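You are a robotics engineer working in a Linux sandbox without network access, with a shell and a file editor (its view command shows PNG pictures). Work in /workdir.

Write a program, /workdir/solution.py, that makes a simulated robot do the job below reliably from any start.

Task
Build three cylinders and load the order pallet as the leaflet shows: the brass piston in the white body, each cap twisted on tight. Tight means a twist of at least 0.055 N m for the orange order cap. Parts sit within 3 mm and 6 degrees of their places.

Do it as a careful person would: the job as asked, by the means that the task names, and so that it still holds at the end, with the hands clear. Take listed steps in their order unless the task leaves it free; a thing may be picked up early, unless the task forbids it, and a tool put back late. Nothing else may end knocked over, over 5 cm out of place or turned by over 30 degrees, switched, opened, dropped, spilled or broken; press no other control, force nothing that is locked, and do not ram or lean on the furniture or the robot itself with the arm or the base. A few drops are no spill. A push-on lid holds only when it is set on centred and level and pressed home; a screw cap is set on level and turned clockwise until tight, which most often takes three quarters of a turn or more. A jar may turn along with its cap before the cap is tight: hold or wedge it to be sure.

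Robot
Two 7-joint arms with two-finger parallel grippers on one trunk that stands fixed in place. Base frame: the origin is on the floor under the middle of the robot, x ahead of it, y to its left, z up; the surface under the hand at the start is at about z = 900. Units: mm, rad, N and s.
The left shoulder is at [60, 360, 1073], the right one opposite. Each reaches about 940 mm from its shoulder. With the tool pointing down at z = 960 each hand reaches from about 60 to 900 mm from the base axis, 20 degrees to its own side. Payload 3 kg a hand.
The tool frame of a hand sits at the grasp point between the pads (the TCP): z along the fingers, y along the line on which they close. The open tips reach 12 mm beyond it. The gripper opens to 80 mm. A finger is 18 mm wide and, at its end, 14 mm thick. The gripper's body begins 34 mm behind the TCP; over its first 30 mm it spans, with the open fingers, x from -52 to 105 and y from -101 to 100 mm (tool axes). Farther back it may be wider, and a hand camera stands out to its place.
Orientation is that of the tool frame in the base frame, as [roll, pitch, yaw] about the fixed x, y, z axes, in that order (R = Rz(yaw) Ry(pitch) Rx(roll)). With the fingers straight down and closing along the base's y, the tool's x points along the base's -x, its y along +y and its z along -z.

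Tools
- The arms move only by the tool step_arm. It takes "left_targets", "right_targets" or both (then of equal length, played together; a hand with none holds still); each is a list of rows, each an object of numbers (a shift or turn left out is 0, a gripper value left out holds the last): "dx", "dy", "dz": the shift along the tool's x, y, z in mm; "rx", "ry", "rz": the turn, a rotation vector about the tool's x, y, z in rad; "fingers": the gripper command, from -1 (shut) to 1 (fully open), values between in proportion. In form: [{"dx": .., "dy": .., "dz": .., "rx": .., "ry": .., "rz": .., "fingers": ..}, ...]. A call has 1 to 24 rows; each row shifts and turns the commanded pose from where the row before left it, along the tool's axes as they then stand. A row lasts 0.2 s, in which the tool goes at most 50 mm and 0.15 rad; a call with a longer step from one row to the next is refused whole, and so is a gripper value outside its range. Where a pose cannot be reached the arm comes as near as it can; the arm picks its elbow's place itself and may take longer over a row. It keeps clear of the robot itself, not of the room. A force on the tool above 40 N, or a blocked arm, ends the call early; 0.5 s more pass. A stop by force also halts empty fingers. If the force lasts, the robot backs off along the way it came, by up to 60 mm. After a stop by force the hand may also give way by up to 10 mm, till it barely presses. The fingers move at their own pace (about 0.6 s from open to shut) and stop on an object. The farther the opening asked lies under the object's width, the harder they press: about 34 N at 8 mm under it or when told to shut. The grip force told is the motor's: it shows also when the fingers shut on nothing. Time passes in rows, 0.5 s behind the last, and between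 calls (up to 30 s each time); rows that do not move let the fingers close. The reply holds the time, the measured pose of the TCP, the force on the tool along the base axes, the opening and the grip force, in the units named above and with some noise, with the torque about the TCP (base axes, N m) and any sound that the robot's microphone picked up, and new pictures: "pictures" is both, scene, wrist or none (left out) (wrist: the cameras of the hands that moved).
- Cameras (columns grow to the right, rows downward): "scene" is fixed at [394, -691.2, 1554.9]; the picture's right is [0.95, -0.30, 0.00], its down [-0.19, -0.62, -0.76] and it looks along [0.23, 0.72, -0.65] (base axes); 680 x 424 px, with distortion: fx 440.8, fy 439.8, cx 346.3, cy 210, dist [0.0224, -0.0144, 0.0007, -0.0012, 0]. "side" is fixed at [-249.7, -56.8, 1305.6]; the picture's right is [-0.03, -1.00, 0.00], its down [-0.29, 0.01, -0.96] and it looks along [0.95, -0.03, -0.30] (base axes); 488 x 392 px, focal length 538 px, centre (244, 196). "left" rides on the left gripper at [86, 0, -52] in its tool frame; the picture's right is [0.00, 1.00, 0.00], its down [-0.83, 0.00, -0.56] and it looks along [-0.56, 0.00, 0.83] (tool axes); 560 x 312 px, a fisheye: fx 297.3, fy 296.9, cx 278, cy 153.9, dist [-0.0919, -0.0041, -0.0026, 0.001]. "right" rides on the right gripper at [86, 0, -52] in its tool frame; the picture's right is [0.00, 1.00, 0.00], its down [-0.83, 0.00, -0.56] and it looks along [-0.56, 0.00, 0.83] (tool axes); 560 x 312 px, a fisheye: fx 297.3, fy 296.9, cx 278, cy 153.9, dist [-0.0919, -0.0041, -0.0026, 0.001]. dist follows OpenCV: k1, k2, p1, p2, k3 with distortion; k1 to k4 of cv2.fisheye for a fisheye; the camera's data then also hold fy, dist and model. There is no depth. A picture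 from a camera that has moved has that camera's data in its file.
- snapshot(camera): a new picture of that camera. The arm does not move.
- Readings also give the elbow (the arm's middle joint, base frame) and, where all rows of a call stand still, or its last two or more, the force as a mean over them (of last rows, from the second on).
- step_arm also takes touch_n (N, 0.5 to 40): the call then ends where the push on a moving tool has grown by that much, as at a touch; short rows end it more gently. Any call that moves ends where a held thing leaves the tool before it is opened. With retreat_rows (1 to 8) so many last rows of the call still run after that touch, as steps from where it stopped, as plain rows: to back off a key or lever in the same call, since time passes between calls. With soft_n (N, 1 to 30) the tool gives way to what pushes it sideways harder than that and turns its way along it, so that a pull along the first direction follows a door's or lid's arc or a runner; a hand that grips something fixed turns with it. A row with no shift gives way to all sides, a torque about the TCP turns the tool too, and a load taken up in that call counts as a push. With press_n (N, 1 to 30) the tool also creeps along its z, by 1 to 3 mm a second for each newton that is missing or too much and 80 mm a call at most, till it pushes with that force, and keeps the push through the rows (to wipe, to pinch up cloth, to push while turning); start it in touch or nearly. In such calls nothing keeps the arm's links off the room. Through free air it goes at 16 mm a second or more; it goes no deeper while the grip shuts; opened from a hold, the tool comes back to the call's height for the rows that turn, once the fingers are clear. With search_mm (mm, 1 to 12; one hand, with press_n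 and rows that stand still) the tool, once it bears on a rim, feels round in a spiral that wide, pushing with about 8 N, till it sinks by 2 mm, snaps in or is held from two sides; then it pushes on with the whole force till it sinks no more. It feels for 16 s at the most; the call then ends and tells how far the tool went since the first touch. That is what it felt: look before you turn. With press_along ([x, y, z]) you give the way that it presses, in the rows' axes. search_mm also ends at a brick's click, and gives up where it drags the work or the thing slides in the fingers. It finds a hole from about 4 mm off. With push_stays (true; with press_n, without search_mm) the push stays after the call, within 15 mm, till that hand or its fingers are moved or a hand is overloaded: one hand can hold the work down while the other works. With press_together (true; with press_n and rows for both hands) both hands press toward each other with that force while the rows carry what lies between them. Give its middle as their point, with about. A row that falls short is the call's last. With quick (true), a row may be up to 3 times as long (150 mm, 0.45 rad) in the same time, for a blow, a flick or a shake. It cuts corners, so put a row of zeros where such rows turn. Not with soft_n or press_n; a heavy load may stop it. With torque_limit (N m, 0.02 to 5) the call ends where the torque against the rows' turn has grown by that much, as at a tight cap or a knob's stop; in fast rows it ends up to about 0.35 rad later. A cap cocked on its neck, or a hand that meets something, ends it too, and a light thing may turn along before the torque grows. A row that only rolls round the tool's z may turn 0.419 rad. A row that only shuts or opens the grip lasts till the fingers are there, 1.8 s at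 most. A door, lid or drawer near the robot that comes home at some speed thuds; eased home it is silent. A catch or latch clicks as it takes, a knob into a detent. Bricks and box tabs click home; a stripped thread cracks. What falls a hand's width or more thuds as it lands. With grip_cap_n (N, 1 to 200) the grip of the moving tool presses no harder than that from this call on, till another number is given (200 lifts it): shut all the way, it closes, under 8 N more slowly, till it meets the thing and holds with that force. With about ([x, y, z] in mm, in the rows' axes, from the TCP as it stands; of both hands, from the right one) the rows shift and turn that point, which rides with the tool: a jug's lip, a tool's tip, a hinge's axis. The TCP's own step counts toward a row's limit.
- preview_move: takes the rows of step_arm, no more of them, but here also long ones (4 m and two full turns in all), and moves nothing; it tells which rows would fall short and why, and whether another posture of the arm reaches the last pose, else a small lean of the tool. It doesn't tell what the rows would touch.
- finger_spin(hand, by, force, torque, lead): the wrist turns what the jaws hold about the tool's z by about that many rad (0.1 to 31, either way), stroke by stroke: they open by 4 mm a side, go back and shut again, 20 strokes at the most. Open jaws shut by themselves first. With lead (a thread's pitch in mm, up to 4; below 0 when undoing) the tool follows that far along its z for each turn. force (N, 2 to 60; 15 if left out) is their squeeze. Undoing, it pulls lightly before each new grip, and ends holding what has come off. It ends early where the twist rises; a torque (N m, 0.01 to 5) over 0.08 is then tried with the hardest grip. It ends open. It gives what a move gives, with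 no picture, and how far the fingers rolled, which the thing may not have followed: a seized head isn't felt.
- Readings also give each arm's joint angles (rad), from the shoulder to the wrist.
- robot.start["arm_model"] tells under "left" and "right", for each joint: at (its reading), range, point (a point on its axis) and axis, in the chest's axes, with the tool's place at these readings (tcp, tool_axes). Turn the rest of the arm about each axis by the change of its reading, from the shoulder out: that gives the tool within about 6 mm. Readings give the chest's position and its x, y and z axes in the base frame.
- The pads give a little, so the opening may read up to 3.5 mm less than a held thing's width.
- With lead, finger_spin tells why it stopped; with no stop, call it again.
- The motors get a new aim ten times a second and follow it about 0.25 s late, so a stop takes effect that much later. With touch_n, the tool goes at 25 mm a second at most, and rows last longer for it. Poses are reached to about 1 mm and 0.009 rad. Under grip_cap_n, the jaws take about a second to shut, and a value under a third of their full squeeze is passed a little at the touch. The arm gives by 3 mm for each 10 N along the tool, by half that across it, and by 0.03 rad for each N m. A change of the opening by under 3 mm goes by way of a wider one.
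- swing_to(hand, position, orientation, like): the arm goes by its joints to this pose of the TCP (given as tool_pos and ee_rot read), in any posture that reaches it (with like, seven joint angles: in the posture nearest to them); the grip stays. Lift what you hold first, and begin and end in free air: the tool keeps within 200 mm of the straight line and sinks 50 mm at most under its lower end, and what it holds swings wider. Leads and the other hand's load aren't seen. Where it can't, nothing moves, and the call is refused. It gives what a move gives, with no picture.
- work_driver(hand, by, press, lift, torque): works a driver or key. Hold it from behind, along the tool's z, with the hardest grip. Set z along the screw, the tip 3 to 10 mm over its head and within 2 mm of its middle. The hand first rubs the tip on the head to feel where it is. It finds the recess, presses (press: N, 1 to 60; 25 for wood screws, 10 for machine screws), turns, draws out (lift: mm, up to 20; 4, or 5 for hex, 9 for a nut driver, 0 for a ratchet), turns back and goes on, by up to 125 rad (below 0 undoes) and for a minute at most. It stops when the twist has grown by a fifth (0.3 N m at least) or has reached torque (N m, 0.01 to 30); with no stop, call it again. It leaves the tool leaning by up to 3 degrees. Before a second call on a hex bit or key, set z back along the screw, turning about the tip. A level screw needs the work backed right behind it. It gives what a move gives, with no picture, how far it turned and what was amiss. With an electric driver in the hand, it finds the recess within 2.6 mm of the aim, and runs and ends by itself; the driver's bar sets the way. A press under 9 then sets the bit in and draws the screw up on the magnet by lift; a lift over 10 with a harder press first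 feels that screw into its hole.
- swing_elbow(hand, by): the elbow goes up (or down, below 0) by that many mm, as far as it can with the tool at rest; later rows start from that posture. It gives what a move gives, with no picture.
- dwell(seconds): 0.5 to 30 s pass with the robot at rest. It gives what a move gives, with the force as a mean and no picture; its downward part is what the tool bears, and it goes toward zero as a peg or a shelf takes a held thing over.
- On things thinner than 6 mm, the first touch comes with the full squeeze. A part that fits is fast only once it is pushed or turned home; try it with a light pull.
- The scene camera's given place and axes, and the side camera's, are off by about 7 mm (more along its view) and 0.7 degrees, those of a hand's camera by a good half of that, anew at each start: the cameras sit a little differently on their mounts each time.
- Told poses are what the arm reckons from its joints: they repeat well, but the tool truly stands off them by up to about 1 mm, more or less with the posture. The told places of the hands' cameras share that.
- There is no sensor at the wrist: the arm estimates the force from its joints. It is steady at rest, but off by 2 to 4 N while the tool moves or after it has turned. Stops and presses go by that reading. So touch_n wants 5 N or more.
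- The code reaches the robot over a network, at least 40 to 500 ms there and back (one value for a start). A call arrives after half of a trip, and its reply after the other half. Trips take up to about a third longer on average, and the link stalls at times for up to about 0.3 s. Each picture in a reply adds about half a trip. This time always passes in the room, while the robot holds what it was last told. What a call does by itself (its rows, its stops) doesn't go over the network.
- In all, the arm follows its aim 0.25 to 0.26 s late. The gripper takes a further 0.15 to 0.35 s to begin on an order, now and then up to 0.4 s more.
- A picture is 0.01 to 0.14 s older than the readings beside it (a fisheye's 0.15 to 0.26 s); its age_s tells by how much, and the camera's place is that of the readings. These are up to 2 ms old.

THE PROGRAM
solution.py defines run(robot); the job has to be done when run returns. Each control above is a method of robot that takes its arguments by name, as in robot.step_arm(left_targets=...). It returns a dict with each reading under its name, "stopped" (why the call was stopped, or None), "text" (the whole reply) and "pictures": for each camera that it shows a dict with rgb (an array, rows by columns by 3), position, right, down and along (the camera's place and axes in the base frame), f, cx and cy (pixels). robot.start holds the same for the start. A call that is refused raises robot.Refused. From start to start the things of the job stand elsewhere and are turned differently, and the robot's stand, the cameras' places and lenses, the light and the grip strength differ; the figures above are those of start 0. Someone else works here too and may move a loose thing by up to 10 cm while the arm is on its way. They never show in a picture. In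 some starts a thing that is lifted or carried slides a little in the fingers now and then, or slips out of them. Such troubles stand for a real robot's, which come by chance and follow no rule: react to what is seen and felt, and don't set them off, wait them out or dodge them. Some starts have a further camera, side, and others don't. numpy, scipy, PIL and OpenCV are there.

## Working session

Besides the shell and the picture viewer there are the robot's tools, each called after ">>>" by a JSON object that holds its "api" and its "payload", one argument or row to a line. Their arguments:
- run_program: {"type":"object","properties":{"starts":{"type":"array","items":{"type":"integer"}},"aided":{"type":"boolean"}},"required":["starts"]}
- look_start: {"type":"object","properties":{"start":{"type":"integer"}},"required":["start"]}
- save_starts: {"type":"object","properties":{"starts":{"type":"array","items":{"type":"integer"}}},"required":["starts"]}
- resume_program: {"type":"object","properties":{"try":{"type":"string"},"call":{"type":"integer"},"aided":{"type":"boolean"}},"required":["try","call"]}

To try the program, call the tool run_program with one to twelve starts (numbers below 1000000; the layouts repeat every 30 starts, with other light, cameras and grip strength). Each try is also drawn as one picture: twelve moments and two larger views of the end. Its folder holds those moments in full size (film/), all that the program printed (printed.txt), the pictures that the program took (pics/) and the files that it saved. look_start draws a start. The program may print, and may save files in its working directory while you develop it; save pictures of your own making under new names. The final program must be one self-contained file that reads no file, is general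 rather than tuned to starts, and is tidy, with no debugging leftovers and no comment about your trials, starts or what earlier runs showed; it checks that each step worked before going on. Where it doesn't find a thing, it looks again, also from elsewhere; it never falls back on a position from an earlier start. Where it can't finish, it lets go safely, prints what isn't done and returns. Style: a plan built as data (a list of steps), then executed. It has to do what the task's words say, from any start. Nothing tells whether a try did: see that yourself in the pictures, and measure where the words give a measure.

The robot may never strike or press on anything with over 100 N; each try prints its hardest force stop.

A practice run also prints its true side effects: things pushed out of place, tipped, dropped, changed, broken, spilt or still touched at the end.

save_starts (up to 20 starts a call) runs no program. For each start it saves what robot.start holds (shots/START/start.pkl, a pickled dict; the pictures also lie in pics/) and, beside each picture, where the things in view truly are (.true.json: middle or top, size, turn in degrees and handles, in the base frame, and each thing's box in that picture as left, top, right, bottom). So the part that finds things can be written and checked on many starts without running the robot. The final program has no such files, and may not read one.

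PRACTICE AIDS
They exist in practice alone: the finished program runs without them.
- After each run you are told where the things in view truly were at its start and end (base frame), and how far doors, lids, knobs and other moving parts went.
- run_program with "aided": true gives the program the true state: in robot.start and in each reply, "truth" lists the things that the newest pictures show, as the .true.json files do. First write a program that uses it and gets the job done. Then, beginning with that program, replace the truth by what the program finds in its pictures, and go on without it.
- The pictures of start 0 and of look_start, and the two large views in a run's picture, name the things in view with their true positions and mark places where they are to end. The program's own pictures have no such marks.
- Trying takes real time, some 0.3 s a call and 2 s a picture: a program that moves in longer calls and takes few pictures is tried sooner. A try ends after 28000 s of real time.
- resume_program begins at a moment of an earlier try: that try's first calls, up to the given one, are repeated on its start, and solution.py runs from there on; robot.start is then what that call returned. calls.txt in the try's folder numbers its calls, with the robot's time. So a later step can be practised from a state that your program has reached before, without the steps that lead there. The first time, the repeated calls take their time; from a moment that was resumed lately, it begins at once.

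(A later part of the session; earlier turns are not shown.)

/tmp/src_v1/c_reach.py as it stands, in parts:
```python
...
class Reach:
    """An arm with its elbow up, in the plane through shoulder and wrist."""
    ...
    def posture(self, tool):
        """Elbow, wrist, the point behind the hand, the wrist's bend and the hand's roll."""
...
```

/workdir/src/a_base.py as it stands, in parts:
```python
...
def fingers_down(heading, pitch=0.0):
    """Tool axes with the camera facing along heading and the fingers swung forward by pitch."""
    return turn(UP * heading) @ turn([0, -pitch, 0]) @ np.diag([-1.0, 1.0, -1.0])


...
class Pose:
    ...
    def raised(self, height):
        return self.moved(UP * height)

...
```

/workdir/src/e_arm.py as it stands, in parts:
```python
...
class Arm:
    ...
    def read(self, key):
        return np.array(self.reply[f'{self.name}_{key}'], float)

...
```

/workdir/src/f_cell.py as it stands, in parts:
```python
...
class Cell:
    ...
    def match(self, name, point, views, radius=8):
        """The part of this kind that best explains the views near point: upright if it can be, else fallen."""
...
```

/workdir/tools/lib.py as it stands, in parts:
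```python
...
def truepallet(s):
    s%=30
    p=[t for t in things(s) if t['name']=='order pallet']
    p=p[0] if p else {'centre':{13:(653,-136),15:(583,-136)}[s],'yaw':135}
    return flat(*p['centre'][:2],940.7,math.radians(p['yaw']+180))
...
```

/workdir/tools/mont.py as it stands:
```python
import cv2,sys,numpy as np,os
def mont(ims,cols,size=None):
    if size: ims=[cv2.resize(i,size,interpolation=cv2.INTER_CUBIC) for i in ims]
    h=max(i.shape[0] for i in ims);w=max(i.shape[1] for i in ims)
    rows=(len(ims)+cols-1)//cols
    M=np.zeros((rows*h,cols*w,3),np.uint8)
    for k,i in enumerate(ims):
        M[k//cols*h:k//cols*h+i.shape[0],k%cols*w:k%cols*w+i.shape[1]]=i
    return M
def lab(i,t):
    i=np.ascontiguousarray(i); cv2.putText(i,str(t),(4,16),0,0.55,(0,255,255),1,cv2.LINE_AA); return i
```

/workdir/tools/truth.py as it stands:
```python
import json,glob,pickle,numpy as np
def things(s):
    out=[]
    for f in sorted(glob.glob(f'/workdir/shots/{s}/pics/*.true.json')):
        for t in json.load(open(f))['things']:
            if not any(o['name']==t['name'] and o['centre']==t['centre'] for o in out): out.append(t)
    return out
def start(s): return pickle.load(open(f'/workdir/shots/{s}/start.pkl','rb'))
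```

```bash
cd /workdir && grep -v '^$' runs/019_start2/printed.txt | cut -c1-330 | awk 'NR<=33' ; echo ...; grep '^L' runs/019_start2/printed.txt | cut -c1-330
```

```text
R [263, 383] -60 0 inf right hand would fall short: row 4 (row 4: the arm would meet the other arm; short by 65.0 mm and 0.0 rad; no clear posture reaches the last pose from here; it does with the tool turned by [0.454, 0.262, 0.0] rad about the base axes)
R [263, 383] -60 0.25 inf right hand would fall short: row 5, 6, 7 (row 5: the arm is stretched; short by 4.0 mm and 0.052 rad; no clear posture reaches the last pose from here)
R [263, 383] -60 -0.25 inf right hand would fall short: row 4 (row 4: the arm would meet the other arm; short by 52.0 mm and 0.0 rad; another posture of the arm reaches the last pose)
R [263, 383] -30 0 0.9 right hand would fall short: row 3 (row 3: the arm would meet the other arm; short by 45.0 mm and 0.0 rad; no clear posture reaches the last pose from here; it does with the tool turned by [0.262, 0.454, 0.0] rad about the base axes)
R [263, 383] -30 0.25 inf right hand would fall short: row 3 (row 3: the arm would meet the other arm; short by 90.0 mm and 0.0 rad; no clear posture reaches the last pose from here)
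R [263, 383] -30 -0.25 0.4 every row is in reach
R [263, 383] 0 0 0.0 right hand would fall short: row 3 (row 3: the arm would meet the other arm; short by 11.0 mm and 0.0 rad; no clear posture reaches the last pose from here; it does with the tool turned by [0.192, 0.192, 0.0] rad about the base axes)
R [263, 383] 0 0.25 0.0 right hand would fall short: row 2, 3 (row 2: the arm would meet the other arm; short by 10.0 mm and 0.035 rad; no clear posture reaches the last pose from here; it does with the tool turned by [0.367, 0.367, 0.087] rad about the base axes)
R [263, 383] 0 -0.25 0.4 every row is in reach
R [263, 383] 30 0 0.0 right hand would fall short: row 3 (row 3: the arm would meet the other arm; short by 11.0 mm and 0.0 rad; no clear posture reaches the last pose from here; it does with the tool turned by [0.227, 0.14, 0.0] rad about the base axes)
R [263, 383] 30 0.25 0.0 right hand would fall short: row 3 (row 3: the arm would meet the other arm; short by 90.0 mm and 0.0 rad; no clear posture reaches the last pose from here; it does with the tool turned by [0.227, 0.122, 0.07] rad about the base axes)
R [263, 383] 30 -0.25 inf right hand would fall short: row 2, 3 (row 2: the arm is stretched; short by 27.0 mm and 0.035 rad; no clear posture reaches the last pose from here; it does with the tool turned by [0.244, -0.07, -0.052] rad about the base axes)
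R [263, 383] 60 0 0.0 right hand would fall short: row 3 (row 3: the arm would meet the other arm; short by 11.0 mm and 0.0 rad; no clear posture reaches the last pose from here; it does with the tool turned by [0.262, 0.454, 0.0] rad about the base axes)
R [263, 383] 60 0.25 0.0 right hand would fall short: row 3 (row 3: the arm would meet the other arm; short by 56.0 mm and 0.0 rad; no clear posture reaches the last pose from here; it does with the tool turned by [0.122, 0.227, 0.07] rad about the base axes)
R [263, 383] 60 -0.25 inf right hand would fall short: row 2, 3 (row 2: the arm is stretched; short by 42.0 mm and 0.052 rad; no clear posture reaches the last pose from here; it does with the tool turned by [0.506, 0.122, -0.087] rad about the base axes)
R [263, 383] 90 0 0.0 right hand would fall short: row 3 (row 3: the arm would meet the other arm; short by 11.0 mm and 0.0 rad; no clear posture reaches the last pose from here; it does with the tool turned by [0.192, 0.192, 0.0] rad about the base axes)
R [263, 383] 90 0.25 0.0 every row is in reach
R [263, 383] 90 -0.25 inf right hand would fall short: row 2, 3 (row 2: the arm is stretched; short by 43.0 mm and 0.14 rad; no clear posture reaches the last pose from here)
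R [263, 383] 120 0 0.0 right hand would fall short: row 3 (row 3: the arm would meet the other arm; short by 11.0 mm and 0.0 rad; no clear posture reaches the last pose from here; it does with the tool turned by [0.227, 0.14, 0.0] rad about the base axes)
R [263, 383] 120 0.25 0.0 every row is in reach
R [263, 383] 120 -0.25 inf right hand would fall short: row 2, 3 (row 2: the arm is stretched; short by 24.0 mm and 0.122 rad; no clear posture reaches the last pose from here; it does with the tool turned by [0.454, 0.262, 0.0] rad about the base axes)
R [263, 383] 150 0 0.0 right hand would fall short: row 4 (row 4: the arm would meet the other arm; short by 11.0 mm and 0.0 rad; no clear posture reaches the last pose from here; it does with the tool turned by [0.244, 0.07, 0.0] rad about the base axes)
R [263, 383] 150 0.25 0.0 every row is in reach
R [263, 383] 150 -0.25 0.4 right hand would fall short: row 3, 4 (row 3: the arm would meet the other arm; short by 4.0 mm and 0.035 rad; no clear posture reaches the last pose from here)
R [263, 383] 180 0 0.0 right hand would fall short: row 4 (row 4: the arm would meet the other arm; short by 11.0 mm and 0.0 rad; no clear posture reaches the last pose from here; it does with the tool turned by [0.192, 0.192, 0.0] rad about the base axes)
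R [263, 383] 180 0.25 0.4 every row is in reach
R [263, 383] 180 -0.25 0.0 right hand would fall short: row 4, 5 (row 4: the arm would meet the other arm; short by 10.0 mm and 0.105 rad; no clear posture reaches the last pose from here; it does with the tool turned by [0.506, 0.0, 0.122] rad about the base axes)
R [263, 383] 210 0 0.0 right hand would fall short: row 5 (row 5: the arm would meet the other arm; short by 11.0 mm and 0.0 rad; no clear posture reaches the last pose from here; it does with the tool turned by [0.227, 0.14, 0.0] rad about the base axes)
R [263, 383] 210 0.25 inf right hand would fall short: row 4, 5 (row 4: the arm is stretched; short by 16.0 mm and 0.175 rad; no clear posture reaches the last pose from here; it does with the tool turned by [0.436, 0.262, -0.122] rad about the base axes)
R [263, 383] 210 -0.25 0.0 right hand would fall short: row 5 (row 5: the arm would meet the other arm; short by 90.0 mm and 0.0 rad; no clear posture reaches the last pose from here; it does with the tool turned by [0.227, 0.122, 0.07] rad about the base axes)
R [263, 383] 240 0 0.0 right hand would fall short: row 6 (row 6: the arm would meet the other arm; short by 11.0 mm and 0.0 rad; no clear posture reaches the last pose from here; it does with the tool turned by [0.244, 0.07, 0.0] rad about the base axes)
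R [263, 383] 240 0.25 inf right hand would fall short: row 5, 6 (row 5: the arm is stretched; short by 31.0 mm and 0.419 rad; no clear posture reaches the last pose from here; it does with the tool turned by [0.506, 0.122, -0.087] rad about the base axes)
R [263, 383] 240 -0.25 0.0 right hand would fall short: row 6 (row 6: the arm would meet the other arm; short by 56.0 mm and 0.0 rad; no clear posture reaches the last pose from here; it does with the tool turned by [0.122, 0.227, 0.07] rad about the base axes)
...
L [263, 383] -150 0 inf left hand would fall short: row 5 (row 5: joint 2, 4 at its end (1 is at the shoulder); short by 91.0 mm and 0.0 rad; no clear posture reaches the last pose from here; it does with the tool turned by [0.244, -0.07, 0.0] rad about the base axes)
L [263, 383] -150 0.2 inf left hand would fall short: row 5 (row 5: the arm would meet the robot's body; short by 29.0 mm and 0.0 rad; no clear posture reaches the last pose from here; it does with the tool turned by [0.227, 0.122, -0.052] rad about the base axes)
L [263, 383] -150 -0.2 inf left hand would fall short: row 4, 5 (row 4: joint 2, 4 at its end (1 is at the shoulder); short by 25.0 mm and 0.367 rad; another posture of the arm reaches the last pose)
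L [263, 383] -120 0 inf left hand would fall short: row 4 (row 4: joint 2, 4 at its end (1 is at the shoulder); short by 91.0 mm and 0.0 rad; no clear posture reaches the last pose from here; it does with the tool turned by [0.14, 0.227, 0.0] rad about the base axes)
L [263, 383] -120 0.2 inf left hand would fall short: row 4 (row 4: joint 2, 4 at its end (1 is at the shoulder); short by 34.0 mm and 0.0 rad; no clear posture reaches the last pose from here; it does with the tool turned by [0.122, 0.227, -0.052] rad about the base axes)
L [263, 383] -120 -0.2 inf left hand would fall short: row 3, 4 (row 3: the arm would meet the robot's body; short by 24.0 mm and 0.297 rad; another posture of the arm reaches the last pose)
L [263, 383] -90 0 inf left hand would fall short: row 3 (row 3: joint 2, 4 at its end (1 is at the shoulder); short by 91.0 mm and 0.0 rad; no clear posture reaches the last pose from here; it does with the tool turned by [0.0, 0.262, 0.0] rad about the base axes)
L [263, 383] -90 0.2 inf left hand would fall short: row 4 (row 4: joint 2, 4 at its end (1 is at the shoulder); short by 69.0 mm and 0.0 rad; no clear posture reaches the last pose from here; it does with the tool turned by [0.0, 0.262, -0.052] rad about the base axes)
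L [263, 383] -90 -0.2 inf left hand would fall short: row 3, 4 (row 3: the arm would meet the robot's body; short by 13.0 mm and 0.122 rad; no clear posture reaches the last pose from here; it does with the tool turned by [0.0, 0.262, 0.052] rad about the base axes)
L [263, 383] -60 0 inf left hand would fall short: row 3 (row 3: joint 2, 4 at its end (1 is at the shoulder); short by 91.0 mm and 0.0 rad; no clear posture reaches the last pose from here; it does with the tool turned by [-0.122, 0.227, 0.0] rad about the base axes)
L [263, 383] -60 0.2 inf left hand would fall short: row 2, 3 (row 2: joint 2, 4 at its end (1 is at the shoulder); short by 26.0 mm and 0.175 rad; another posture of the arm reaches the last pose)
L [263, 383] -60 -0.2 inf left hand would fall short: row 3 (row 3: joint 2, 4 at its end (1 is at the shoulder); short by 51.0 mm and 0.0 rad; no clear posture reaches the last pose from here; it does with the tool turned by [-0.122, 0.227, 0.052] rad about the base axes)
L [263, 383] -30 0 inf left hand would fall short: row 2 (row 2: joint 2, 4 at its end (1 is at the shoulder); short by 91.0 mm and 0.0 rad; no clear posture reaches the last pose from here; it does with the tool turned by [-0.07, 0.262, 0.0] rad about the base axes)
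L [263, 383] -30 0.2 inf left hand would fall short: row 1, 2 (row 1: joint 2, 4 at its end (1 is at the shoulder); short by 30.0 mm and 0.105 rad; another posture of the arm reaches the last pose)
L [263, 383] -30 -0.2 inf left hand would fall short: row 2 (row 2: joint 2, 4 at its end (1 is at the shoulder); short by 30.0 mm and 0.0 rad; no clear posture reaches the last pose from here; it does with the tool turned by [-0.227, 0.122, 0.052] rad about the base axes)
L [263, 383] 0 0 inf left hand would fall short: row 2 (row 2: joint 2, 4 at its end (1 is at the shoulder); short by 91.0 mm and 0.0 rad; no clear posture reaches the last pose from here; it does with the tool turned by [-0.192, 0.192, 0.0] rad about the base axes)
L [263, 383] 0 0.2 inf left hand would fall short: row 1, 2 (row 1: joint 2, 4 at its end (1 is at the shoulder); short by 37.0 mm and 0.052 rad; another posture of the arm reaches the last pose)
L [263, 383] 0 -0.2 inf every row is in reach
L [263, 383] 30 0 inf left hand would fall short: row 2 (row 2: joint 2, 4 at its end (1 is at the shoulder); short by 91.0 mm and 0.0 rad; no clear posture reaches the last pose from here; it does with the tool turned by [-0.227, -0.122, 0.0] rad about the base axes)
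L [263, 383] 30 0.2 inf left hand would fall short: row 1, 2 (row 1: joint 2, 4 at its end (1 is at the shoulder); short by 37.0 mm and 0.122 rad; another posture of the arm reaches the last pose)
L [263, 383] 30 -0.2 inf every row is in reach
L [263, 383] 60 0 inf left hand would fall short: row 3 (row 3: joint 2, 4 at its end (1 is at the shoulder); short by 91.0 mm and 0.0 rad; no clear posture reaches the last pose from here; it does with the tool turned by [-0.14, -0.227, 0.0] rad about the base axes)
L [263, 383] 60 0.2 inf left hand would fall short: row 2, 3 (row 2: joint 2, 4 at its end (1 is at the shoulder); short by 32.0 mm and 0.209 rad; another posture of the arm reaches the last pose)
L [263, 383] 60 -0.2 inf left hand would fall short: row 3 (row 3: joint 2, 4 at its end (1 is at the shoulder); short by 34.0 mm and 0.0 rad; no clear posture reaches the last pose from here; it does with the tool turned by [-0.122, -0.227, 0.052] rad about the base axes)
L [263, 383] 90 0 inf left hand would fall short: row 3 (row 3: joint 2, 4 at its end (1 is at the shoulder); short by 91.0 mm and 0.0 rad; no clear posture reaches the last pose from here; it does with the tool turned by [0.0, -0.262, 0.0] rad about the base axes)
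L [263, 383] 90 0.2 inf left hand would fall short: row 3, 4 (row 3: joint 2, 4 at its end (1 is at the shoulder); short by 16.0 mm and 0.14 rad; no clear posture reaches the last pose from here; it does with the tool turned by [0.0, -0.262, -0.052] rad about the base axes)
L [263, 383] 90 -0.2 inf left hand would fall short: row 4 (row 4: the arm would meet the robot's body; short by 77.0 mm and 0.0 rad; no clear posture reaches the last pose from here; it does with the tool turned by [0.0, -0.262, 0.052] rad about the base axes)
L [263, 383] 120 0 inf left hand would fall short: row 3, 4 (row 3: the arm would meet the robot's body; short by 6.0 mm and 0.07 rad; no clear posture reaches the last pose from here; it does with the tool turned by [0.122, -0.227, 0.0] rad about the base axes)
L [263, 383] 120 0.2 inf left hand would fall short: row 4 (row 4: joint 2, 4 at its end (1 is at the shoulder); short by 69.0 mm and 0.0 rad; no clear posture reaches the last pose from here; it does with the tool turned by [0.122, -0.227, -0.052] rad about the base axes)
L [263, 383] 120 -0.2 inf left hand would fall short: row 3, 4 (row 3: the arm would meet the robot's body; short by 14.0 mm and 0.175 rad; another posture of the arm reaches the last pose)
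L [263, 383] 150 0 inf left hand would fall short: row 6 (row 6: joint 2, 4 at its end (1 is at the shoulder); short by 91.0 mm and 0.0 rad; no clear posture reaches the last pose from here; it does with the tool turned by [0.227, -0.14, 0.0] rad about the base axes)
L [263, 383] 150 0.2 inf left hand would fall short: row 6 (row 6: the arm would meet the robot's body; short by 31.0 mm and 0.0 rad; no clear posture reaches the last pose from here; it does with the tool turned by [0.07, -0.244, -0.035] rad about the base axes)
L [263, 383] 150 -0.2 inf left hand would fall short: row 4, 5, 6 (row 4: joint 2, 4 at its end (1 is at the shoulder); short by 4.0 mm and 0.052 rad; another posture of the arm reaches the last pose)
```

```bash
cd /workdir && (python3 /tmp/p1.py $(seq 0 14) > /tmp/p1a.txt & python3 /tmp/p1.py $(seq 15 29) > /tmp/p1b.txt; wait); cat /tmp/p1a.txt /tmp/p1b.txt | sed 's/array//g' | cut -c1-330; python3 - <<'E'
exec(open('/workdir/tools/lib.py').read())
print([(s,*truepallet(s).p[:2].astype(int).tolist(),round(math.degrees(truepallet(s).heading))) for s in range(30)])
E
grep '^R' runs/019_start2/printed.txt | awk 'NR>33' | sed 's/right hand would fall short//; s/no clear posture.*//' | cut -c1-110 | awk '$5=="0" || $5=="0.25"' | head -44
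```

```text
0 39s ['cap 3.8 p-0.0']
1 42s ['white body 3.3 p-0.3', 'cap 3.8 p-0.0']
2 23s ['red piston 3.4 p-0.4', 'spring [([-95., -83.])] direct inf RELAY 3.1 r p0.1', 'tw blue l 1.9 p-0.1', 'cap [([ -36., -140.])] direct 15.2 RELAY 3.5 l p-0.8']
3 21s ['cap 3.2 p-0.0', 'cap 3.3 p0.1', 'cap 3.8 p-0.0']
4 29s ['spring 3.2 p0.3', 'cap 3.8 p-0.0']
5 28s ['cap 3.8 p-0.0']
6 48s ['cap 3.7 p-0.0']
7 8s ['data carrier [([ 95., 305.])] direct inf RELAY 2.4 l p-0.6']
8 28s []
9 49s ['cap 3.7 p-0.0', 'cap 4.0 p-0.0', 'data carrier 3.2 p0.2']
10 24s ['spring 3.7 p0.2', 'cap 3.8 p-0.0']
11 45s ['cap 3.8 p-0.0', 'cap 3.8 p-0.0']
12 90s ['white body 4.9 p-0.4', 'spring 3.5 p-0.0', 'cap 3.7 p-0.0', 'cap 3.7 p-0.0']
13 26s ['white body 3.1 p0.2', 'cap 3.8 p-0.0']
14 43s ['white body 4.4 p-0.4', 'cap 3.7 p-0.0']
15 38s ['white body 4.7 p0.4', 'cap 3.8 p-0.0', 'cap 4.0 p-0.0']
16 23s ['red piston 3.2 p0.2', 'spring [([ 106., -130.])] direct inf RELAY inf NONE', 'cap 3.8 p-0.0', 'cap 3.8 p-0.0']
17 14s ['cap 3.8 p-0.0']
18 43s ['white body 3.2 p-0.3', 'cap 3.8 p-0.0']
19 66s ['spring 4.4 p-0.0', 'cap 3.7 p-0.0']
20 24s ['green body [([176., 257.])] direct 8.2 RELAY 2.8 l p-0.8', 'cap 3.7 p-0.0']
21 28s ['cap 3.8 p-0.0']
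22 25s ['white body 4.4 p-0.4']
23 9s ['cap 4.7 p-0.3']
24 29s ['cap 3.7 p-0.0']
25 41s ['blue body 3.4 p-0.4', 'data carrier [([ 33., 343.])] direct inf RELAY 2.1 l p-0.6']
26 60s ['white body [([ 71., 298.])] direct inf RELAY 1.8 l p-0.6', 'cap 3.7 p-0.0', 'cap 4.0 p-0.0']
27 32s ['spring 3.6 p-0.0', 'cap 3.8 p-0.0']
28 55s ['blue body [([ 63., 325.])] direct inf RELAY 1.1 l p-0.6', 'cap 3.7 p-0.0']
29 38s ['cap 3.7 p-0.0']
[(0, 618, -30, -45), (1, 653, -65, -45), (2, 358, 466, 0), (3, 408, 366, 0), (4, 618, -30, -45), (5, 583, -65, -45), (6, 547, -101, -45), (7, 653, -65, -45), (8, 408, 366, 0), (9, 689, 41, -45), (10, 408, 366, 0), (11, 583, -65, -45), (12, 653, 6, -45), (13, 653, -136, -45), (14, 618, -30, -45), (15, 583, -136, -45), (16, 408, 366, 0), (17, 458, 466, 0), (18, 618, -30, -45), (19, 547, -101, -45), (20, 508, 366, 0), (21, 408, 366, 0), (22, 618, -30, -45), (23, 408, 416, 0), (24, 618, -101, -45), (25, 689, -30, -45), (26, 689, 41, -45), (27, 458, 416, 0), (28, 618, -101, -45), (29, 583, -65, -45)]
R [263, 330] -60 0 inf : row 4 (row 4: the arm would meet the other arm; short by 77.0 mm and 0.0 rad; another
R [263, 330] -60 0.25 inf : row 7 (row 7: the arm would meet the other arm; short by 62.0 mm and 0.0 rad; 
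R [263, 330] -30 0 0.9 : row 3 (row 3: the arm would meet the other arm; short by 44.0 mm and 0.0 rad; 
R [263, 330] -30 0.25 inf : row 2, 3 (row 2: the arm would meet the other arm; short by 14.0 mm and 0.087 rad;
R [263, 330] 0 0 0.0 every row is in reach
R [263, 330] 0 0.25 0.0 : row 3 (row 3: the arm would meet the other arm; short by 56.0 mm and 0.0 rad; 
R [263, 330] 30 0 0.0 every row is in reach
R [263, 330] 30 0.25 0.0 every row is in reach
R [263, 330] 60 0 0.0 every row is in reach
R [263, 330] 60 0.25 0.2 every row is in reach
R [263, 330] 90 0 0.0 every row is in reach
R [263, 330] 90 0.25 0.1 every row is in reach
R [263, 330] 120 0 0.0 every row is in reach
R [263, 330] 120 0.25 0.0 every row is in reach
R [263, 330] 150 0 0.0 every row is in reach
R [263, 330] 150 0.25 0.0 every row is in reach
R [263, 330] 180 0 0.0 every row is in reach
R [263, 330] 180 0.25 0.0 every row is in reach
R [263, 330] 210 0 0.0 every row is in reach
R [263, 330] 210 0.25 0.0 every row is in reach
R [263, 330] 240 0 0.0 every row is in reach
R [263, 330] 240 0.25 0.0 every row is in reach
R [263, 440] -60 0 inf : row 6, 7 (row 6: the arm is stretched; short by 49.0 mm and 0.75 rad; 
R [263, 440] -60 0.25 inf : row 4, 5, 6, 7 (row 4: the arm is stretched; short by 4.0 mm and 0.052 rad; 
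R [263, 440] -30 0 inf : row 2, 3 (row 2: the arm is stretched; short by 49.0 mm and 0.227 rad; 
R [263, 440] -30 0.25 inf : row 2, 3 (row 2: the arm is stretched; short by 53.0 mm and 0.244 rad; 
R [263, 440] 0 0 inf : row 2, 3 (row 2: the arm is stretched; short by 49.0 mm and 0.14 rad; 
R [263, 440] 0 0.25 inf : row 2, 3 (row 2: the arm would meet the other arm; short by 35.0 mm and 0.105 rad; 
R [263, 440] 30 0 inf : row 2, 3 (row 2: the arm is stretched; short by 49.0 mm and 0.052 rad; 
R [263, 440] 30 0.25 0.6 : row 2, 3 (row 2: the arm would meet the other arm; short by 24.0 mm and 0.035 rad; 
R [263, 440] 60 0 inf : row 2, 3 (row 2: the arm is stretched; short by 49.0 mm and 0.035 rad; 
R [263, 440] 60 0.25 0.0 : row 3 (row 3: the arm would meet the other arm; short by 90.0 mm and 0.0 rad; 
R [263, 440] 90 0 inf : row 2, 3 (row 2: the arm is stretched; short by 49.0 mm and 0.122 rad; 
R [263, 440] 90 0.25 0.0 : row 3 (row 3: the arm would meet the other arm; short by 45.0 mm and 0.0 rad; 
R [263, 440] 120 0 inf : row 2, 3 (row 2: the arm is stretched; short by 49.0 mm and 0.209 rad; 
R [263, 440] 120 0.25 0.6 every row is in reach
R [263, 440] 150 0 inf : row 3, 4 (row 3: the arm is stretched; short by 49.0 mm and 0.297 rad; 
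R [263, 440] 150 0.25 inf : row 3, 4 (row 3: the arm is stretched; short by 20.0 mm and 0.122 rad; 
R [263, 440] 180 0 inf : row 3, 4 (row 3: the arm is stretched; short by 49.0 mm and 0.384 rad; 
R [263, 440] 180 0.25 inf : row 4, 5 (row 4: the arm is stretched; short by 45.0 mm and 0.367 rad; 
R [263, 440] 210 0 inf : row 4, 5 (row 4: the arm is stretched; short by 49.0 mm and 0.471 rad; 
R [263, 440] 210 0.25 inf : row 4, 5 (row 4: the arm is stretched; short by 65.0 mm and 0.646 rad; 
R [263, 440] 240 0 inf : row 5, 6 (row 5: the arm is stretched; short by 48.0 mm and 0.541 rad; 
R [263, 440] 240 0.25 inf : row 4, 5, 6 (row 4: the arm is stretched; short by 23.0 mm and 0.262 rad; 
```

```bash
cd /workdir && cat > /tmp/q.py <<'E'
exec(open('/workdir/tools/lib.py').read())
import re
R=Reach([60,-360,1073]); O=np.array([60,360,1073.])
rows=[]
for l in open('runs/019_start2/printed.txt'):
    m=re.match(r'R \[(\d+), (\d+)\] (-?\d+) (-?[\d.]+) (\S+) (.*)',l)
    if not m: continue
    x,y,h,p,st,t=m.groups()
    if st=='inf' or 'stretched' in t: continue
    g=Pose(np.array([float(x),float(y),915.]),fingers_down(math.radians(float(h)),float(p)))
    d=[]
    for z in (0,45,90):
        e,w,b,_,_=R.posture(g.raised(z)); cam=g.raised(z)([107,0,-65])
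        d.append([np.linalg.norm(q-O) for q in (b,w,cam,w+0.25*(e-w))])
    rows.append(('every' in t,x,y,h,p,np.min(d,0).round()))
for r in sorted(rows,key=lambda r:(r[0],min(r[-1][1],r[-1][2]+50))): print(r)
E
python3 /tmp/q.py
```

```text
(False, '263', '383', '0', '0.25', array([159., 164.,  92., 211.]))
(False, '263', '330', '0', '0.25', array([160., 193.,  94., 254.]))
(False, '263', '383', '0', '0', array([210., 196.,  99., 229.]))
(False, '263', '440', '30', '0.25', array([173., 155., 106., 186.]))
(False, '263', '440', '210', '-0.25', array([173., 155., 306., 186.]))
(False, '263', '383', '150', '-0.25', array([171., 159., 280., 194.]))
(False, '263', '383', '30', '0.25', array([164., 179., 110., 230.]))
(False, '263', '330', '-30', '0', array([211., 217., 113., 267.]))
(False, '263', '383', '180', '-0.25', array([159., 164., 292., 211.]))
(False, '263', '383', '30', '0', array([210., 196., 115., 229.]))
(False, '263', '440', '60', '0.25', array([186., 171., 148., 204.]))
(False, '263', '440', '240', '-0.25', array([186., 171., 293., 204.]))
(False, '263', '383', '210', '-0.25', array([164., 179., 288., 230.]))
(False, '263', '330', '150', '-0.25', array([164., 182., 289., 237.]))
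(False, '263', '383', '-30', '0', array([210., 196., 134., 229.]))
(False, '263', '330', '120', '-0.25', array([183., 185., 269., 229.]))
(False, '263', '440', '90', '0.25', array([209., 186., 209., 215.]))
(False, '263', '330', '180', '-0.25', array([160., 193., 293., 254.]))
(False, '263', '383', '60', '0.25', array([184., 194., 167., 245.]))
(False, '263', '383', '240', '-0.25', array([184., 194., 267., 245.]))
(False, '263', '383', '60', '0', array([210., 196., 165., 229.]))
(False, '263', '383', '90', '0', array([210., 196., 220., 229.]))
(False, '263', '383', '120', '0', array([210., 196., 266., 229.]))
(False, '263', '383', '150', '0', array([210., 196., 297., 229.]))
(False, '263', '383', '180', '0', array([210., 196., 311., 229.]))
(False, '263', '383', '210', '0', array([210., 196., 305., 229.]))
(False, '263', '383', '240', '0', array([210., 196., 281., 229.]))
(True, '263', '330', '0', '0', array([211., 217., 101., 267.]))
(True, '263', '383', '0', '-0.25', array([259., 234., 120., 251.]))
(True, '263', '330', '0', '-0.25', array([259., 248., 121., 283.]))
(True, '263', '330', '-30', '-0.25', array([257., 247., 130., 290.]))
(True, '263', '330', '30', '0', array([211., 217., 138., 267.]))
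(True, '263', '330', '30', '0.25', array([173., 211., 138., 273.]))
(True, '263', '383', '-30', '-0.25', array([251., 228., 145., 257.]))
(True, '263', '330', '30', '-0.25', array([251., 240., 149., 268.]))
(True, '263', '330', '90', '-0.25', array([208., 202., 236., 234.]))
(True, '263', '440', '120', '0.25', array([235., 203., 266., 222.]))
(True, '263', '383', '90', '0.25', array([209., 206., 227., 253.]))
(True, '263', '330', '210', '-0.25', array([173., 211., 280., 273.]))
(True, '263', '383', '120', '0.25', array([234., 217., 277., 257.]))
(True, '263', '330', '60', '0', array([211., 217., 193., 267.]))
(True, '263', '330', '90', '0', array([211., 217., 245., 267.]))
(True, '263', '330', '120', '0', array([211., 217., 284., 267.]))
(True, '263', '330', '150', '0', array([211., 217., 307., 267.]))
(True, '263', '330', '180', '0', array([211., 217., 311., 267.]))
(True, '263', '330', '210', '0', array([211., 217., 297., 267.]))
(True, '263', '330', '240', '0', array([211., 217., 264., 267.]))
(True, '263', '330', '60', '-0.25', array([233., 223., 192., 250.]))
(True, '263', '330', '240', '0.25', array([233., 223., 275., 250.]))
(True, '263', '330', '60', '0.25', array([197., 227., 198., 286.]))
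(True, '263', '330', '240', '-0.25', array([197., 227., 252., 286.]))
(True, '263', '383', '150', '0.25', array([251., 228., 311., 257.]))
(True, '263', '383', '180', '0.25', array([259., 234., 325., 251.]))
(True, '263', '330', '90', '0.25', array([223., 235., 254., 291.]))
(True, '263', '330', '210', '0.25', array([251., 240., 310., 268.]))
(True, '263', '330', '120', '0.25', array([244., 241., 297., 292.]))
(True, '263', '330', '150', '0.25', array([257., 247., 321., 290.]))
(True, '263', '330', '180', '0.25', array([259., 248., 326., 283.]))
```

```bash
cd /workdir && grep -v '^$' runs/018_start8/printed.txt | awk '/tighten|twist|grip_cap|eased|setback|raised|SEARCH|stopped/' | cut -c1-200; echo; grep -v '^$' runs/018_start15/printed.txt | awk '/tighten|twist|grip_cap|eased|setback|raised|SEARCH|stopped/' | cut -c1-200
```

```text
   #98 stopped: stopped in row 8 (left hand): the held thing left the tool; the commanded pose is now the measured one
#98   place raised stopped in row 8 (left hand): the held thing left the tool; the commanded pose i
setback, load the spring (blue pocket): stopped in row 8 (left hand): the held thing left the tool; the commanded pose is now the measured one
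#125   pick raised the spring has to be gripped in another way
setback, load the spring (green pocket): the spring has to be gripped in another way
#156   grip_cap: left stroke 2.4 raised 0.7 w38.3 h70 p-0.00 z 973.6
#157   twist: 1.14/1.15 False press 22 z 972.4 F [-3.   6.2 22.7]
#158   twist: 1.05/1.05 False press 22 z 972.1 F [-0.2  7.3 24.3]
#159   eased z 972.4 F [2.5 3.8 7.9]
#161   tighten: False T black [374, 307] y0 t0 z[942, 956] | blue [375, 308] y-143 t0 z[934, 959] | red [375, 307] y-85 t0 z[937, 958] | orange [375, 308] y0 t0 z[955, 964]
#167   grip_cap: left stroke 2.4 raised 0.5 w38.0 h70 p-0.00 z 973.7
#168   twist: 0.04/1.15 True press 23 z 973.3 F [0.9 0.2 3.4]
#169   twist: 0.06/1.15 True press 23 z 973.1 F [-1.6 -0.2  2. ]
#170   twist: 0.04/1.15 True press 23 z 973.1 F [-1.2  0.8  3.4]
#171   twist: 0.10/1.15 True press 23 z 973.0 F [-2.2  1.1  4.8]
#172   twist: 0.08/1.15 True press 23 z 973.0 F [-2.3 -0.4  4.4]
#173   twist: 0.33/1.15 True press 23 z 973.3 F [0.  0.6 6.7]
#174   twist: 0.25/0.25 False press 23 z 972.6 F [-9.   5.2 23.6]
#175   eased z 973.1 F [-1.5  0.4  6.4]
#177   tighten: True T black [376, 309] y-53 t0 z[942, 956] | blue [377, 308] y165 t0 z[934, 959] | red [376, 309] y-139 t0 z[937, 958] | orange [377, 308] y-52 t0 z[955, 964]
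#194   grip_cap: left stroke 1.9 raised 1.1 w38.0 h50 p-0.00 z 971.5
#195   twist: 1.14/1.15 False press 22 z 970.3 F [-2.8  0.8 20.9]
#196   twist: 0.53/0.53 False press 22 z 970.2 F [-2.6  5.8 21.1]
#197   eased z 970.5 F [2.  2.1 7.7]
#199   tighten: False T black [441, 307] y-56 t0 z[942, 956] | white [442, 307] y-63 t0 z[934, 957] | brass [442, 308] y-23 t0 z[937, 958] | orange [442, 307] y-56 t0 z[953, 961]
#205   grip_cap: left stroke 1.9 raised 0.6 w38.0 h50 p0.00 z 970.4
#206   twist: 0.05/1.15 True press 23 z 970.1 F [-1.3 -2.1  2.5]
#207   twist: 1.14/1.15 False press 23 z 968.8 F [-3.8  0.3 20.7]
#208   twist: 0.48/0.48 False press 23 z 968.7 F [-3.1  2.8 23.8]
#209   eased z 969.0 F [-0.6  1.3  7.8]
#211   tighten: False T black [443, 309] y-148 t0 z[942, 956] | white [443, 308] y-156 t0 z[934, 957] | brass [443, 308] y-115 t0 z[937, 958] | orange [443, 308] y-149 t0 z[953, 961]
#217   grip_cap: left stroke 1.9 raised 0.8 w38.0 h50 p0.00 z 970.9
#218   twist: 0.08/1.15 True press 24 z 971.0 F [-0.1  0.   1.7]
#219   twist: 0.05/1.15 True press 24 z 970.9 F [ 0.5 -0.6  0.8]
#220   twist: 0.03/1.15 True press 24 z 970.9 F [-0.7 -2.   3. ]
#221   twist: 0.03/1.15 True press 24 z 970.9 F [ 0.4 -2.8  3.4]
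#222   twist: 0.09/1.15 True press 24 z 970.8 F [-1.9 -1.   4.4]
#223   twist: 0.18/1.15 True press 24 z 970.6 F [-1.1 -0.9  4.4]
#224   twist: 1.15/1.15 False press 24 z 968.8 F [ 1.   3.5 24. ]
#225   eased z 969.0 F [4.3 1.3 8.3]
#227   tighten: False T black [447, 306] y126 t0 z[942, 956] | white [447, 307] y118 t0 z[934, 957] | brass [446, 306] y159 t0 z[937, 958] | orange [447, 307] y125 t0 z[953, 961]
#228   measure_mouth raised the pallet is not where it was
#228   grip_cap raised the pallet is not where it was
#228   tighten raised the pallet is not where it was
setback, tighten the cap (white pocket): the pallet is not where it was
#237   grip_cap: left stroke 1.9 raised 0.6 w38.0 h50 p-0.00 z 970.1
#238   twist: 0.07/1.15 True press 25 z 969.7 F [ 0.8 -0.8  2.5]
#239   twist: 0.12/1.15 True press 25 z 969.5 F [-0.4 -0.7  4. ]
#240   twist: 0.06/1.15 True press 25 z 969.4 F [-0.2  0.5  3.7]
#241   twist: 0.17/1.15 True press 25 z 969.2 F [1.2 0.5 3.6]
#242   twist: 1.14/1.15 False press 25 z 968.8 F [-1.1  2.7 24.1]
#243   eased z 969.0 F [2.5 0.9 7.6]
#245   tighten: False T black [451, 307] y41 t0 z[942, 956] | white [450, 307] y32 t0 z[934, 957] | brass [451, 307] y74 t0 z[937, 958] | orange [450, 307] y38 t0 z[953, 961]
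#246   measure_mouth raised the pallet is not where it was
#246   grip_cap raised the pallet is not where it was
#246   tighten raised the pallet is not where it was
setback, tighten the cap (white pocket): the pallet is not where it was
#255   grip_cap: left stroke 1.9 raised 0.7 w38.0 h50 p-0.00 z 970.3
#256   twist: 0.11/1.15 True press 25 z 969.9 F [-1.5  0.2  4.1]
#257   twist: 0.05/1.15 True press 25 z 969.9 F [-1.   0.3  3.1]
#258   twist: 0.07/1.15 True press 25 z 969.8 F [ 0.4 -0.2  2.8]
#259   twist: 0.04/1.15 True press 25 z 969.8 F [ 0.  -0.8  3.4]
#260   twist: 0.09/1.15 True press 25 z 969.8 F [-1.7 -0.9  3.9]
#261   twist: 1.14/1.15 False press 25 z 969.1 F [-4.6  2.2 24.4]
#262   twist: 0.17/0.17 False press 25 z 969.1 F [-3.7  1.9 25. ]
#263   eased z 969.5 F [ 0.4 -0.1  7.8]
#265   tighten: False T black [453, 306] y-52 t0 z[942, 956] | white [452, 307] y-64 t0 z[934, 957] | brass [452, 306] y-21 t0 z[937, 958] | orange [452, 307] y-57 t0 z[953, 961]
#271   grip_cap: left stroke 1.9 raised 0.8 w38.0 h50 p0.00 z 970.8
#272   twist: 0.07/1.15 True press 25 z 970.7 F [ 0.8 -2.1  3.5]
#273   twist: 0.02/1.15 True press 25 z 970.7 F [ 0.4 -1.5  3.7]
#274   twist: 0.03/1.15 True press 25 z 970.7 F [-0.6 -0.4  3.2]
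#275   twist: 0.07/1.15 True press 25 z 970.6 F [-1.5 -1.7  3.4]
#276   twist: 0.05/1.15 True press 25 z 970.5 F [ 0.6 -0.9  4.5]
#277   twist: 0.04/1.15 True press 25 z 970.1 F [-1.  -1.1  5.6]
#278   twist: 0.06/1.15 True press 25 z 969.8 F [-1.2 -2.4  5.6]
#279   twist: 0.14/1.15 True press 25 z 969.7 F [-1.4 -0.3  5.6]
#280   twist: 0.07/1.15 True press 25 z 969.6 F [-2.3 -1.1  5.7]
#281   twist: 0.24/0.25 False press 25 z 969.3 F [-6.5  0.1 24.4]
#282   eased z 969.8 F [-3.8 -0.5  8.3]
#284   tighten: True T black [454, 308] y-97 t0 z[942, 956] | white [454, 307] y-106 t0 z[934, 957] | brass [454, 308] y-63 t0 z[937, 958] | orange [454, 307] y-100 t0 z[953, 961]
#285   pick raised the cap has to be gripped in another way
setback, load the cap (green pocket): the cap has to be gripped in another way
#305   grip_cap: left stroke 2.4 raised 0.7 w38.6 h0 p-0.00 z 973.2
#306   twist: 1.14/1.15 False press 22 z 971.1 F [-0.1  6.7 21.4]
#307   eased z 971.6 F [4.1 4.4 7.6]
#309   tighten: False T green [467, 420] y-81 t0 z[934, 959] | red [467, 420] y-122 t0 z[937, 958] | black [466, 419] y99 t0 z[942, 956] | orange [467, 420] y111 t0 z[955, 964]
#315   grip_cap: left stroke 2.4 raised 0.5 w38.0 h0 p-0.00 z 973.8
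#316   twist: 0.08/1.15 True press 23 z 973.2 F [ 0.4 -1.3  3.3]
#317   twist: 0.05/1.15 True press 23 z 973.2 F [-0.7 -1.4  3.5]
#318   twist: 1.14/1.15 False press 23 z 972.5 F [-1.   4.  23.3]
#319   twist: 0.93/0.92 False press 23 z 972.6 F [ 4.2  0.7 24.5]
#320   eased z 972.9 F [3.3 1.5 8. ]
#322   tighten: False T green [465, 420] y154 t0 z[934, 959] | red [465, 420] y112 t0 z[937, 958] | black [464, 422] y-26 t0 z[942, 956] | orange [465, 420] y-15 t0 z[955, 964]
#328   grip_cap: left stroke 2.4 raised 0.2 w38.0 h0 p0.00 z 972.7
#329   twist: 0.08/1.15 True press 24 z 972.6 F [-2.   0.2  4. ]
#330   twist: 0.04/1.15 True press 24 z 972.6 F [-1.  -1.3  3.9]
#331   twist: 0.05/1.15 True press 24 z 972.5 F [-1.   0.   6.6]
#332   twist: 0.17/1.15 True press 24 z 972.4 F [-5.  -0.6  9.6]
#333   twist: 0.06/1.15 True press 24 z 972.3 F [-4.4  0.1  7.2]
#334   twist: 1.15/1.15 False press 24 z 971.5 F [-0.2  2.5 24.2]
#335   twist: 0.64/0.64 False press 24 z 971.4 F [ 0.6 -0.9 25.7]
#336   eased z 971.9 F [ 4.3 -0.4  8.1]
#338   tighten: False T green [467, 421] y29 t0 z[934, 959] | red [467, 421] y-12 t0 z[937, 958] | black [469, 421] y-151 t0 z[942, 956] | orange [467, 421] y-139 t0 z[955, 964]
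#344   grip_cap: left stroke 2.4 raised 0.2 w38.3 h0 p-0.00 z 972.7
#345   twist: 1.15/1.15 False press 25 z 971.9 F [-0.3  3.7 25.4]
#346   twist: 1.05/1.05 False press 25 z 971.7 F [ 4.8  4.3 27.1]
#347   eased z 972.0 F [5.2 4.1 9.9]
#349   tighten: False T green [466, 419] y-97 t0 z[934, 959] | red [465, 419] y-139 t0 z[937, 958] | black [464, 419] y82 t0 z[942, 956] | orange [466, 419] y95 t0 z[955, 964]
#355   grip_cap: left stroke 2.4 raised 0.2 w38.3 h0 p-0.00 z 973.2
#356   twist: 0.09/1.15 True press 25 z 972.7 F [ 0.4 -0.5  4.4]
#357   twist: 0.06/1.15 True press 25 z 972.2 F [ 2.3 -0.5  4.6]
#358   twist: 0.04/1.15 True press 25 z 972.1 F [ 0.6 -1.2  5.4]
#359   twist: 0.02/1.15 True press 25 z 972.0 F [ 1.1 -0.9  5.4]
#360   twist: 0.04/1.15 True press 25 z 971.9 F [ 1.7 -2.   6.1]
#361   twist: 0.05/1.15 True press 25 z 971.7 F [ 1.3 -2.2  6.5]
#362   twist: 0.02/1.15 True press 25 z 971.7 F [ 2.2 -1.7  5. ]
#363   twist: 0.09/1.15 True press 25 z 971.6 F [ 0.8 -2.6  6.2]
#364   twist: 0.04/1.15 True press 25 z 971.5 F [ 0.7 -2.4  5.2]
#365   twist: 0.04/1.15 True press 25 z 971.5 F [ 1.6 -2.4  5.9]
#366   twist: 0.04/1.15 True press 25 z 971.5 F [ 0.6 -3.5  7. ]
#367   twist: 0.25/0.25 False press 25 z 971.3 F [-5.9 -3.  23.9]
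#368   eased z 971.4 F [-0.2 -2.1  8.1]
#370   tighten: True T green [469, 420] y-134 t0 z[934, 959] | red [468, 420] y-176 t0 z[937, 958] | black [467, 420] y45 t0 z[942, 956] | orange [469, 420] y58 t0 z[955, 964]

   #74 stopped: stopped in row 1 (left hand): it sank and bears again, or is held from two sides; the commanded pose is now th
#74   SEARCH ['the left tool went since the first touch: [1.7, 0.5, -6.0]', 'stopped in row 1 (left hand): it sank and bears again, or is held from']
   #96 stopped: stopped in row 1 (left hand): it sank and bears again, or is held from two sides; the commanded pose is now th
#96   SEARCH ['the left tool went since the first touch: [-2.6, -1.3, -8.6]', 'stopped in row 1 (left hand): it sank and bears again, or is held from']
   #143 stopped: stopped in row 1 (left hand): it sank and bears again, or is held from two sides; the commanded pose is now th
#143   SEARCH ['the left tool went since the first touch: [-2.8, 2.8, -11.8]', 'stopped in row 1 (left hand): it sank and bears again, or is held from']
#183   pick raised the cap has to be gripped in another way
setback, load the cap (blue pocket): the cap has to be gripped in another way
#207   grip_cap: right stroke 1.9 raised 3.6 w38.4 h-125 p0.00 z 977.2
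#208   twist: 0.30/0.30 False press 12 z 976.6 F [-0.3 -0.6 11.6]
#209   twist: 0.30/0.30 False press 12 z 976.6 F [ 1.3  0.4 12.6]
#210   twist: 0.30/0.30 False press 12 z 976.6 F [ 0.8  0.5 12.1]
#211   twist: 0.22/0.30 True press 12 z 976.9 F [0.5 0.5 1.4]
#212   twist: 0.30/0.30 False press 12 z 976.1 F [-0.3 -1.9 12.1]
#213   twist: 0.30/0.30 False press 12 z 976.0 F [-0.3 -2.6 11.9]
#214   eased z 976.4 F [ 1.3 -1.4  4.4]
#216   tighten: False T red [513, -158] y-89 t0 z[937, 958] | black [512, -157] y-163 t0 z[942, 956] | blue [513, -157] y80 t0 z[934, 959] | orange [517, -153] y115 t2 z[959, 969]
#222   grip_cap: right stroke 1.9 raised 3.7 w38.4 h-125 p0.00 z 976.6
#223   twist: 0.30/0.30 False press 12 z 975.4 F [-1.4  0.7 11.7]
#224   twist: 0.30/0.30 False press 12 z 975.4 F [-1.   0.7 11.5]
#225   twist: 0.30/0.30 False press 12 z 975.4 F [-0.5  0.2 13.1]
#226   twist: 0.29/0.30 False press 12 z 975.4 F [-0.5  0.6 13. ]
#227   twist: 0.30/0.30 False press 12 z 975.4 F [ 0.1  0.6 11.5]
#228   twist: 0.30/0.30 False press 12 z 975.3 F [-1.1 -0.6 12.3]
#229   eased z 975.6 F [ 0.4 -1.9  5. ]
#231   tighten: False T red [513, -159] y-116 t0 z[937, 958] | black [513, -158] y171 t0 z[942, 956] | blue [513, -158] y53 t0 z[934, 959] | orange [515, -159] y11 t1 z[959, 968]
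#237   grip_cap raised the cap could not be gripped
#237   tighten raised the cap could not be gripped
setback, tighten the cap (blue pocket): the cap could not be gripped
#248   grip_cap: right stroke 1.9 raised 0.1 w38.4 h-125 p-0.00 z 973.3
#249   twist: 0.10/1.15 True press 25 z 971.8 F [-0.6  0.5  2.6]
#250   twist: 0.02/1.15 True press 25 z 971.8 F [-0.5  1.1  3.2]
#251   twist: 0.09/1.15 True press 25 z 971.7 F [-1.4  0.9  3.4]
#252   twist: 0.02/1.15 True press 25 z 971.6 F [-0.5  0.5  2.1]
#253   twist: 0.02/1.15 True press 25 z 971.6 F [-0.9  0.8  1.6]
#254   twist: 0.03/1.15 True press 25 z 971.6 F [-1.1 -1.9  4. ]
#255   twist: 0.03/1.15 True press 25 z 971.6 F [-2.2  0.4  3.2]
#256   twist: 0.03/1.15 True press 25 z 971.6 F [-1.8 -0.9  3.5]
#257   twist: 0.02/1.15 True press 25 z 971.7 F [-0.9 -0.1  3.9]
#258   twist: 0.02/1.15 True press 25 z 971.7 F [-0.8 -0.3  2.8]
#259   twist: 0.02/1.15 True press 25 z 971.5 F [-1.3  1.4  0.8]
#260   twist: 0.02/1.15 True press 25 z 971.5 F [-2.1 -0.4  2.6]
#261   twist: 0.09/1.15 True press 25 z 971.5 F [-0.8  0.7  2.4]
#262   twist: 0.05/0.25 True press 25 z 971.5 F [-1.1 -0.7  2.9]
#263   eased z 971.6 F [-0.6 -0.3  0.9]
#265   tighten: True T red [520, -169] y-99 t0 z[937, 958] | black [520, -169] y-176 t0 z[942, 956] | blue [520, -169] y70 t0 z[934, 959] | orange [520, -169] y-7 t0 z[955, 964]
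#283   grip_cap: right stroke 1.9 raised 0.9 w38.4 h-125 p-0.00 z 971.5
#284   twist: 0.54/1.15 True press 22 z 969.0 F [-2.4  0.1  2.3]
#285   twist: 0.24/0.25 False press 22 z 968.8 F [-8.1 -2.4 21.3]
#286   eased z 969.0 F [-3.3 -0.4  5.4]
#288   tighten: False T white [569, -214] y2 t0 z[934, 957] | brass [568, -214] y156 t0 z[937, 958] | black [568, -214] y-151 t0 z[942, 956] | orange [569, -214] y-46 t0 z[953, 961]
#294   grip_cap: right stroke 1.9 raised 0.5 w38.4 h-125 p-0.00 z 970.8
#295   twist: 0.07/1.15 True press 23 z 970.4 F [-0.6  0.2  0.4]
#296   twist: 0.07/1.15 True press 23 z 969.4 F [ 0.5 -0.3  0.4]
#297   twist: 0.06/1.15 True press 23 z 969.3 F [ 1.  -0.9  2.8]
#298   twist: 0.05/1.15 True press 23 z 969.3 F [ 1.2 -0.7  1.6]
#299   twist: 0.04/1.15 True press 23 z 969.2 F [-0.4 -1.1  1.4]
#300   twist: 0.06/1.15 True press 23 z 969.2 F [-1.8 -2.9  3.2]
#301   twist: 0.08/1.15 True press 23 z 969.2 F [-0.4 -1.   0.6]
#302   twist: 0.04/1.15 True press 23 z 969.1 F [-2.  -2.2  2.1]
#303   twist: 0.06/1.15 True press 23 z 969.1 F [ 0.5 -1.7  2.2]
#304   twist: 0.24/0.25 True press 23 z 969.1 F [-1.8 -1.3  2.8]
#305   eased z 969.2 F [ 0.1 -1.1 -0.3]
#307   tighten: True T white [570, -214] y-41 t0 z[934, 957] | brass [570, -213] y113 t0 z[937, 958] | black [570, -213] y166 t0 z[942, 956] | orange [570, -214] y-89 t0 z[953, 961]
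#325   grip_cap: left stroke 2.4 raised 0.8 w38.4 h4 p0.00 z 975.0
#326   twist: 0.19/1.15 True press 22 z 972.4 F [0.  0.9 2.3]
#327   eased z 972.5 F [0.9 1.1 1.5]
#329   tighten: False T green [648, -131] y-47 t0 z[934, 959] | black [647, -132] y-63 t0 z[942, 956] | red [648, -131] y145 t0 z[937, 958] | orange [648, -131] y22 t0 z[956, 964]
#335   grip_cap: left stroke 2.4 raised 0.9 w38.8 h4 p0.00 z 973.8
#336   twist: 0.10/1.15 True press 23 z 972.4 F [-0.8  0.6  4.7]
#337   twist: 0.05/1.15 True press 23 z 972.1 F [-4.1  0.2  2.5]
#338   twist: 0.07/1.15 True press 23 z 971.9 F [-2.  -0.1  0.9]
#339   twist: 0.09/1.15 True press 23 z 971.8 F [-1.2 -0.9  3. ]
#340   eased z 971.9 F [-1.5 -1.6  2.5]
#342   tighten: False T green [649, -132] y-61 t0 z[934, 959] | black [647, -133] y-74 t0 z[942, 956] | red [648, -132] y132 t0 z[937, 958] | orange [649, -132] y1 t0 z[956, 964]
#348   grip_cap: left stroke 2.4 raised 0.9 w38.4 h5 p-0.00 z 974.5
#349   twist: 0.06/1.15 True press 24 z 974.2 F [-0.1  0.3  0.2]
#350   twist: 0.04/1.15 True press 24 z 974.0 F [-0.6 -0.3  3. ]
#351   twist: 0.04/1.15 True press 24 z 974.0 F [-0.6 -0.6  2.2]
#352   twist: 0.14/1.15 True press 24 z 972.5 F [-1.  -1.4  3.6]
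#353   eased z 972.5 F [-0.8 -2.2  2.5]
#355   tighten: False T green [649, -132] y-62 t0 z[934, 959] | black [647, -133] y-72 t0 z[942, 956] | red [649, -133] y134 t0 z[937, 958] | orange [649, -132] y-20 t0 z[956, 964]
#361   grip_cap: left stroke 2.4 raised 0.7 w38.4 h4 p-0.00 z 974.0
#362   twist: 0.11/1.15 True press 25 z 972.3 F [1.4 1.1 2.7]
#363   twist: 0.11/1.15 True press 25 z 972.2 F [-0.4  1.5  2.3]
#364   twist: 0.03/1.15 True press 25 z 972.4 F [ 0.9 -0.7  0.1]
#365   twist: 0.02/1.15 True press 25 z 972.4 F [ 1.6 -0.2  1.4]
#366   twist: 0.05/1.15 True press 25 z 972.4 F [1.6 0.8 0.6]
#367   twist: 0.04/1.15 True press 25 z 972.4 F [0.9 0.7 1.3]
#368   twist: 0.12/1.15 True press 25 z 972.2 F [0.7 0.  1.3]
#369   twist: 0.02/1.15 True press 25 z 972.3 F [-0.5  1.4 -0.5]
#370   twist: 0.15/0.25 True press 25 z 972.4 F [ 0.  -1.9  0.8]
#371   eased z 972.5 F [ 1.3 -2.5  1.2]
#373   tighten: True T green [650, -133] y-92 t0 z[934, 959] | black [648, -133] y-102 t0 z[942, 956] | red [649, -133] y103 t0 z[937, 958] | orange [650, -133] y-52 t0 z[955, 964]
```

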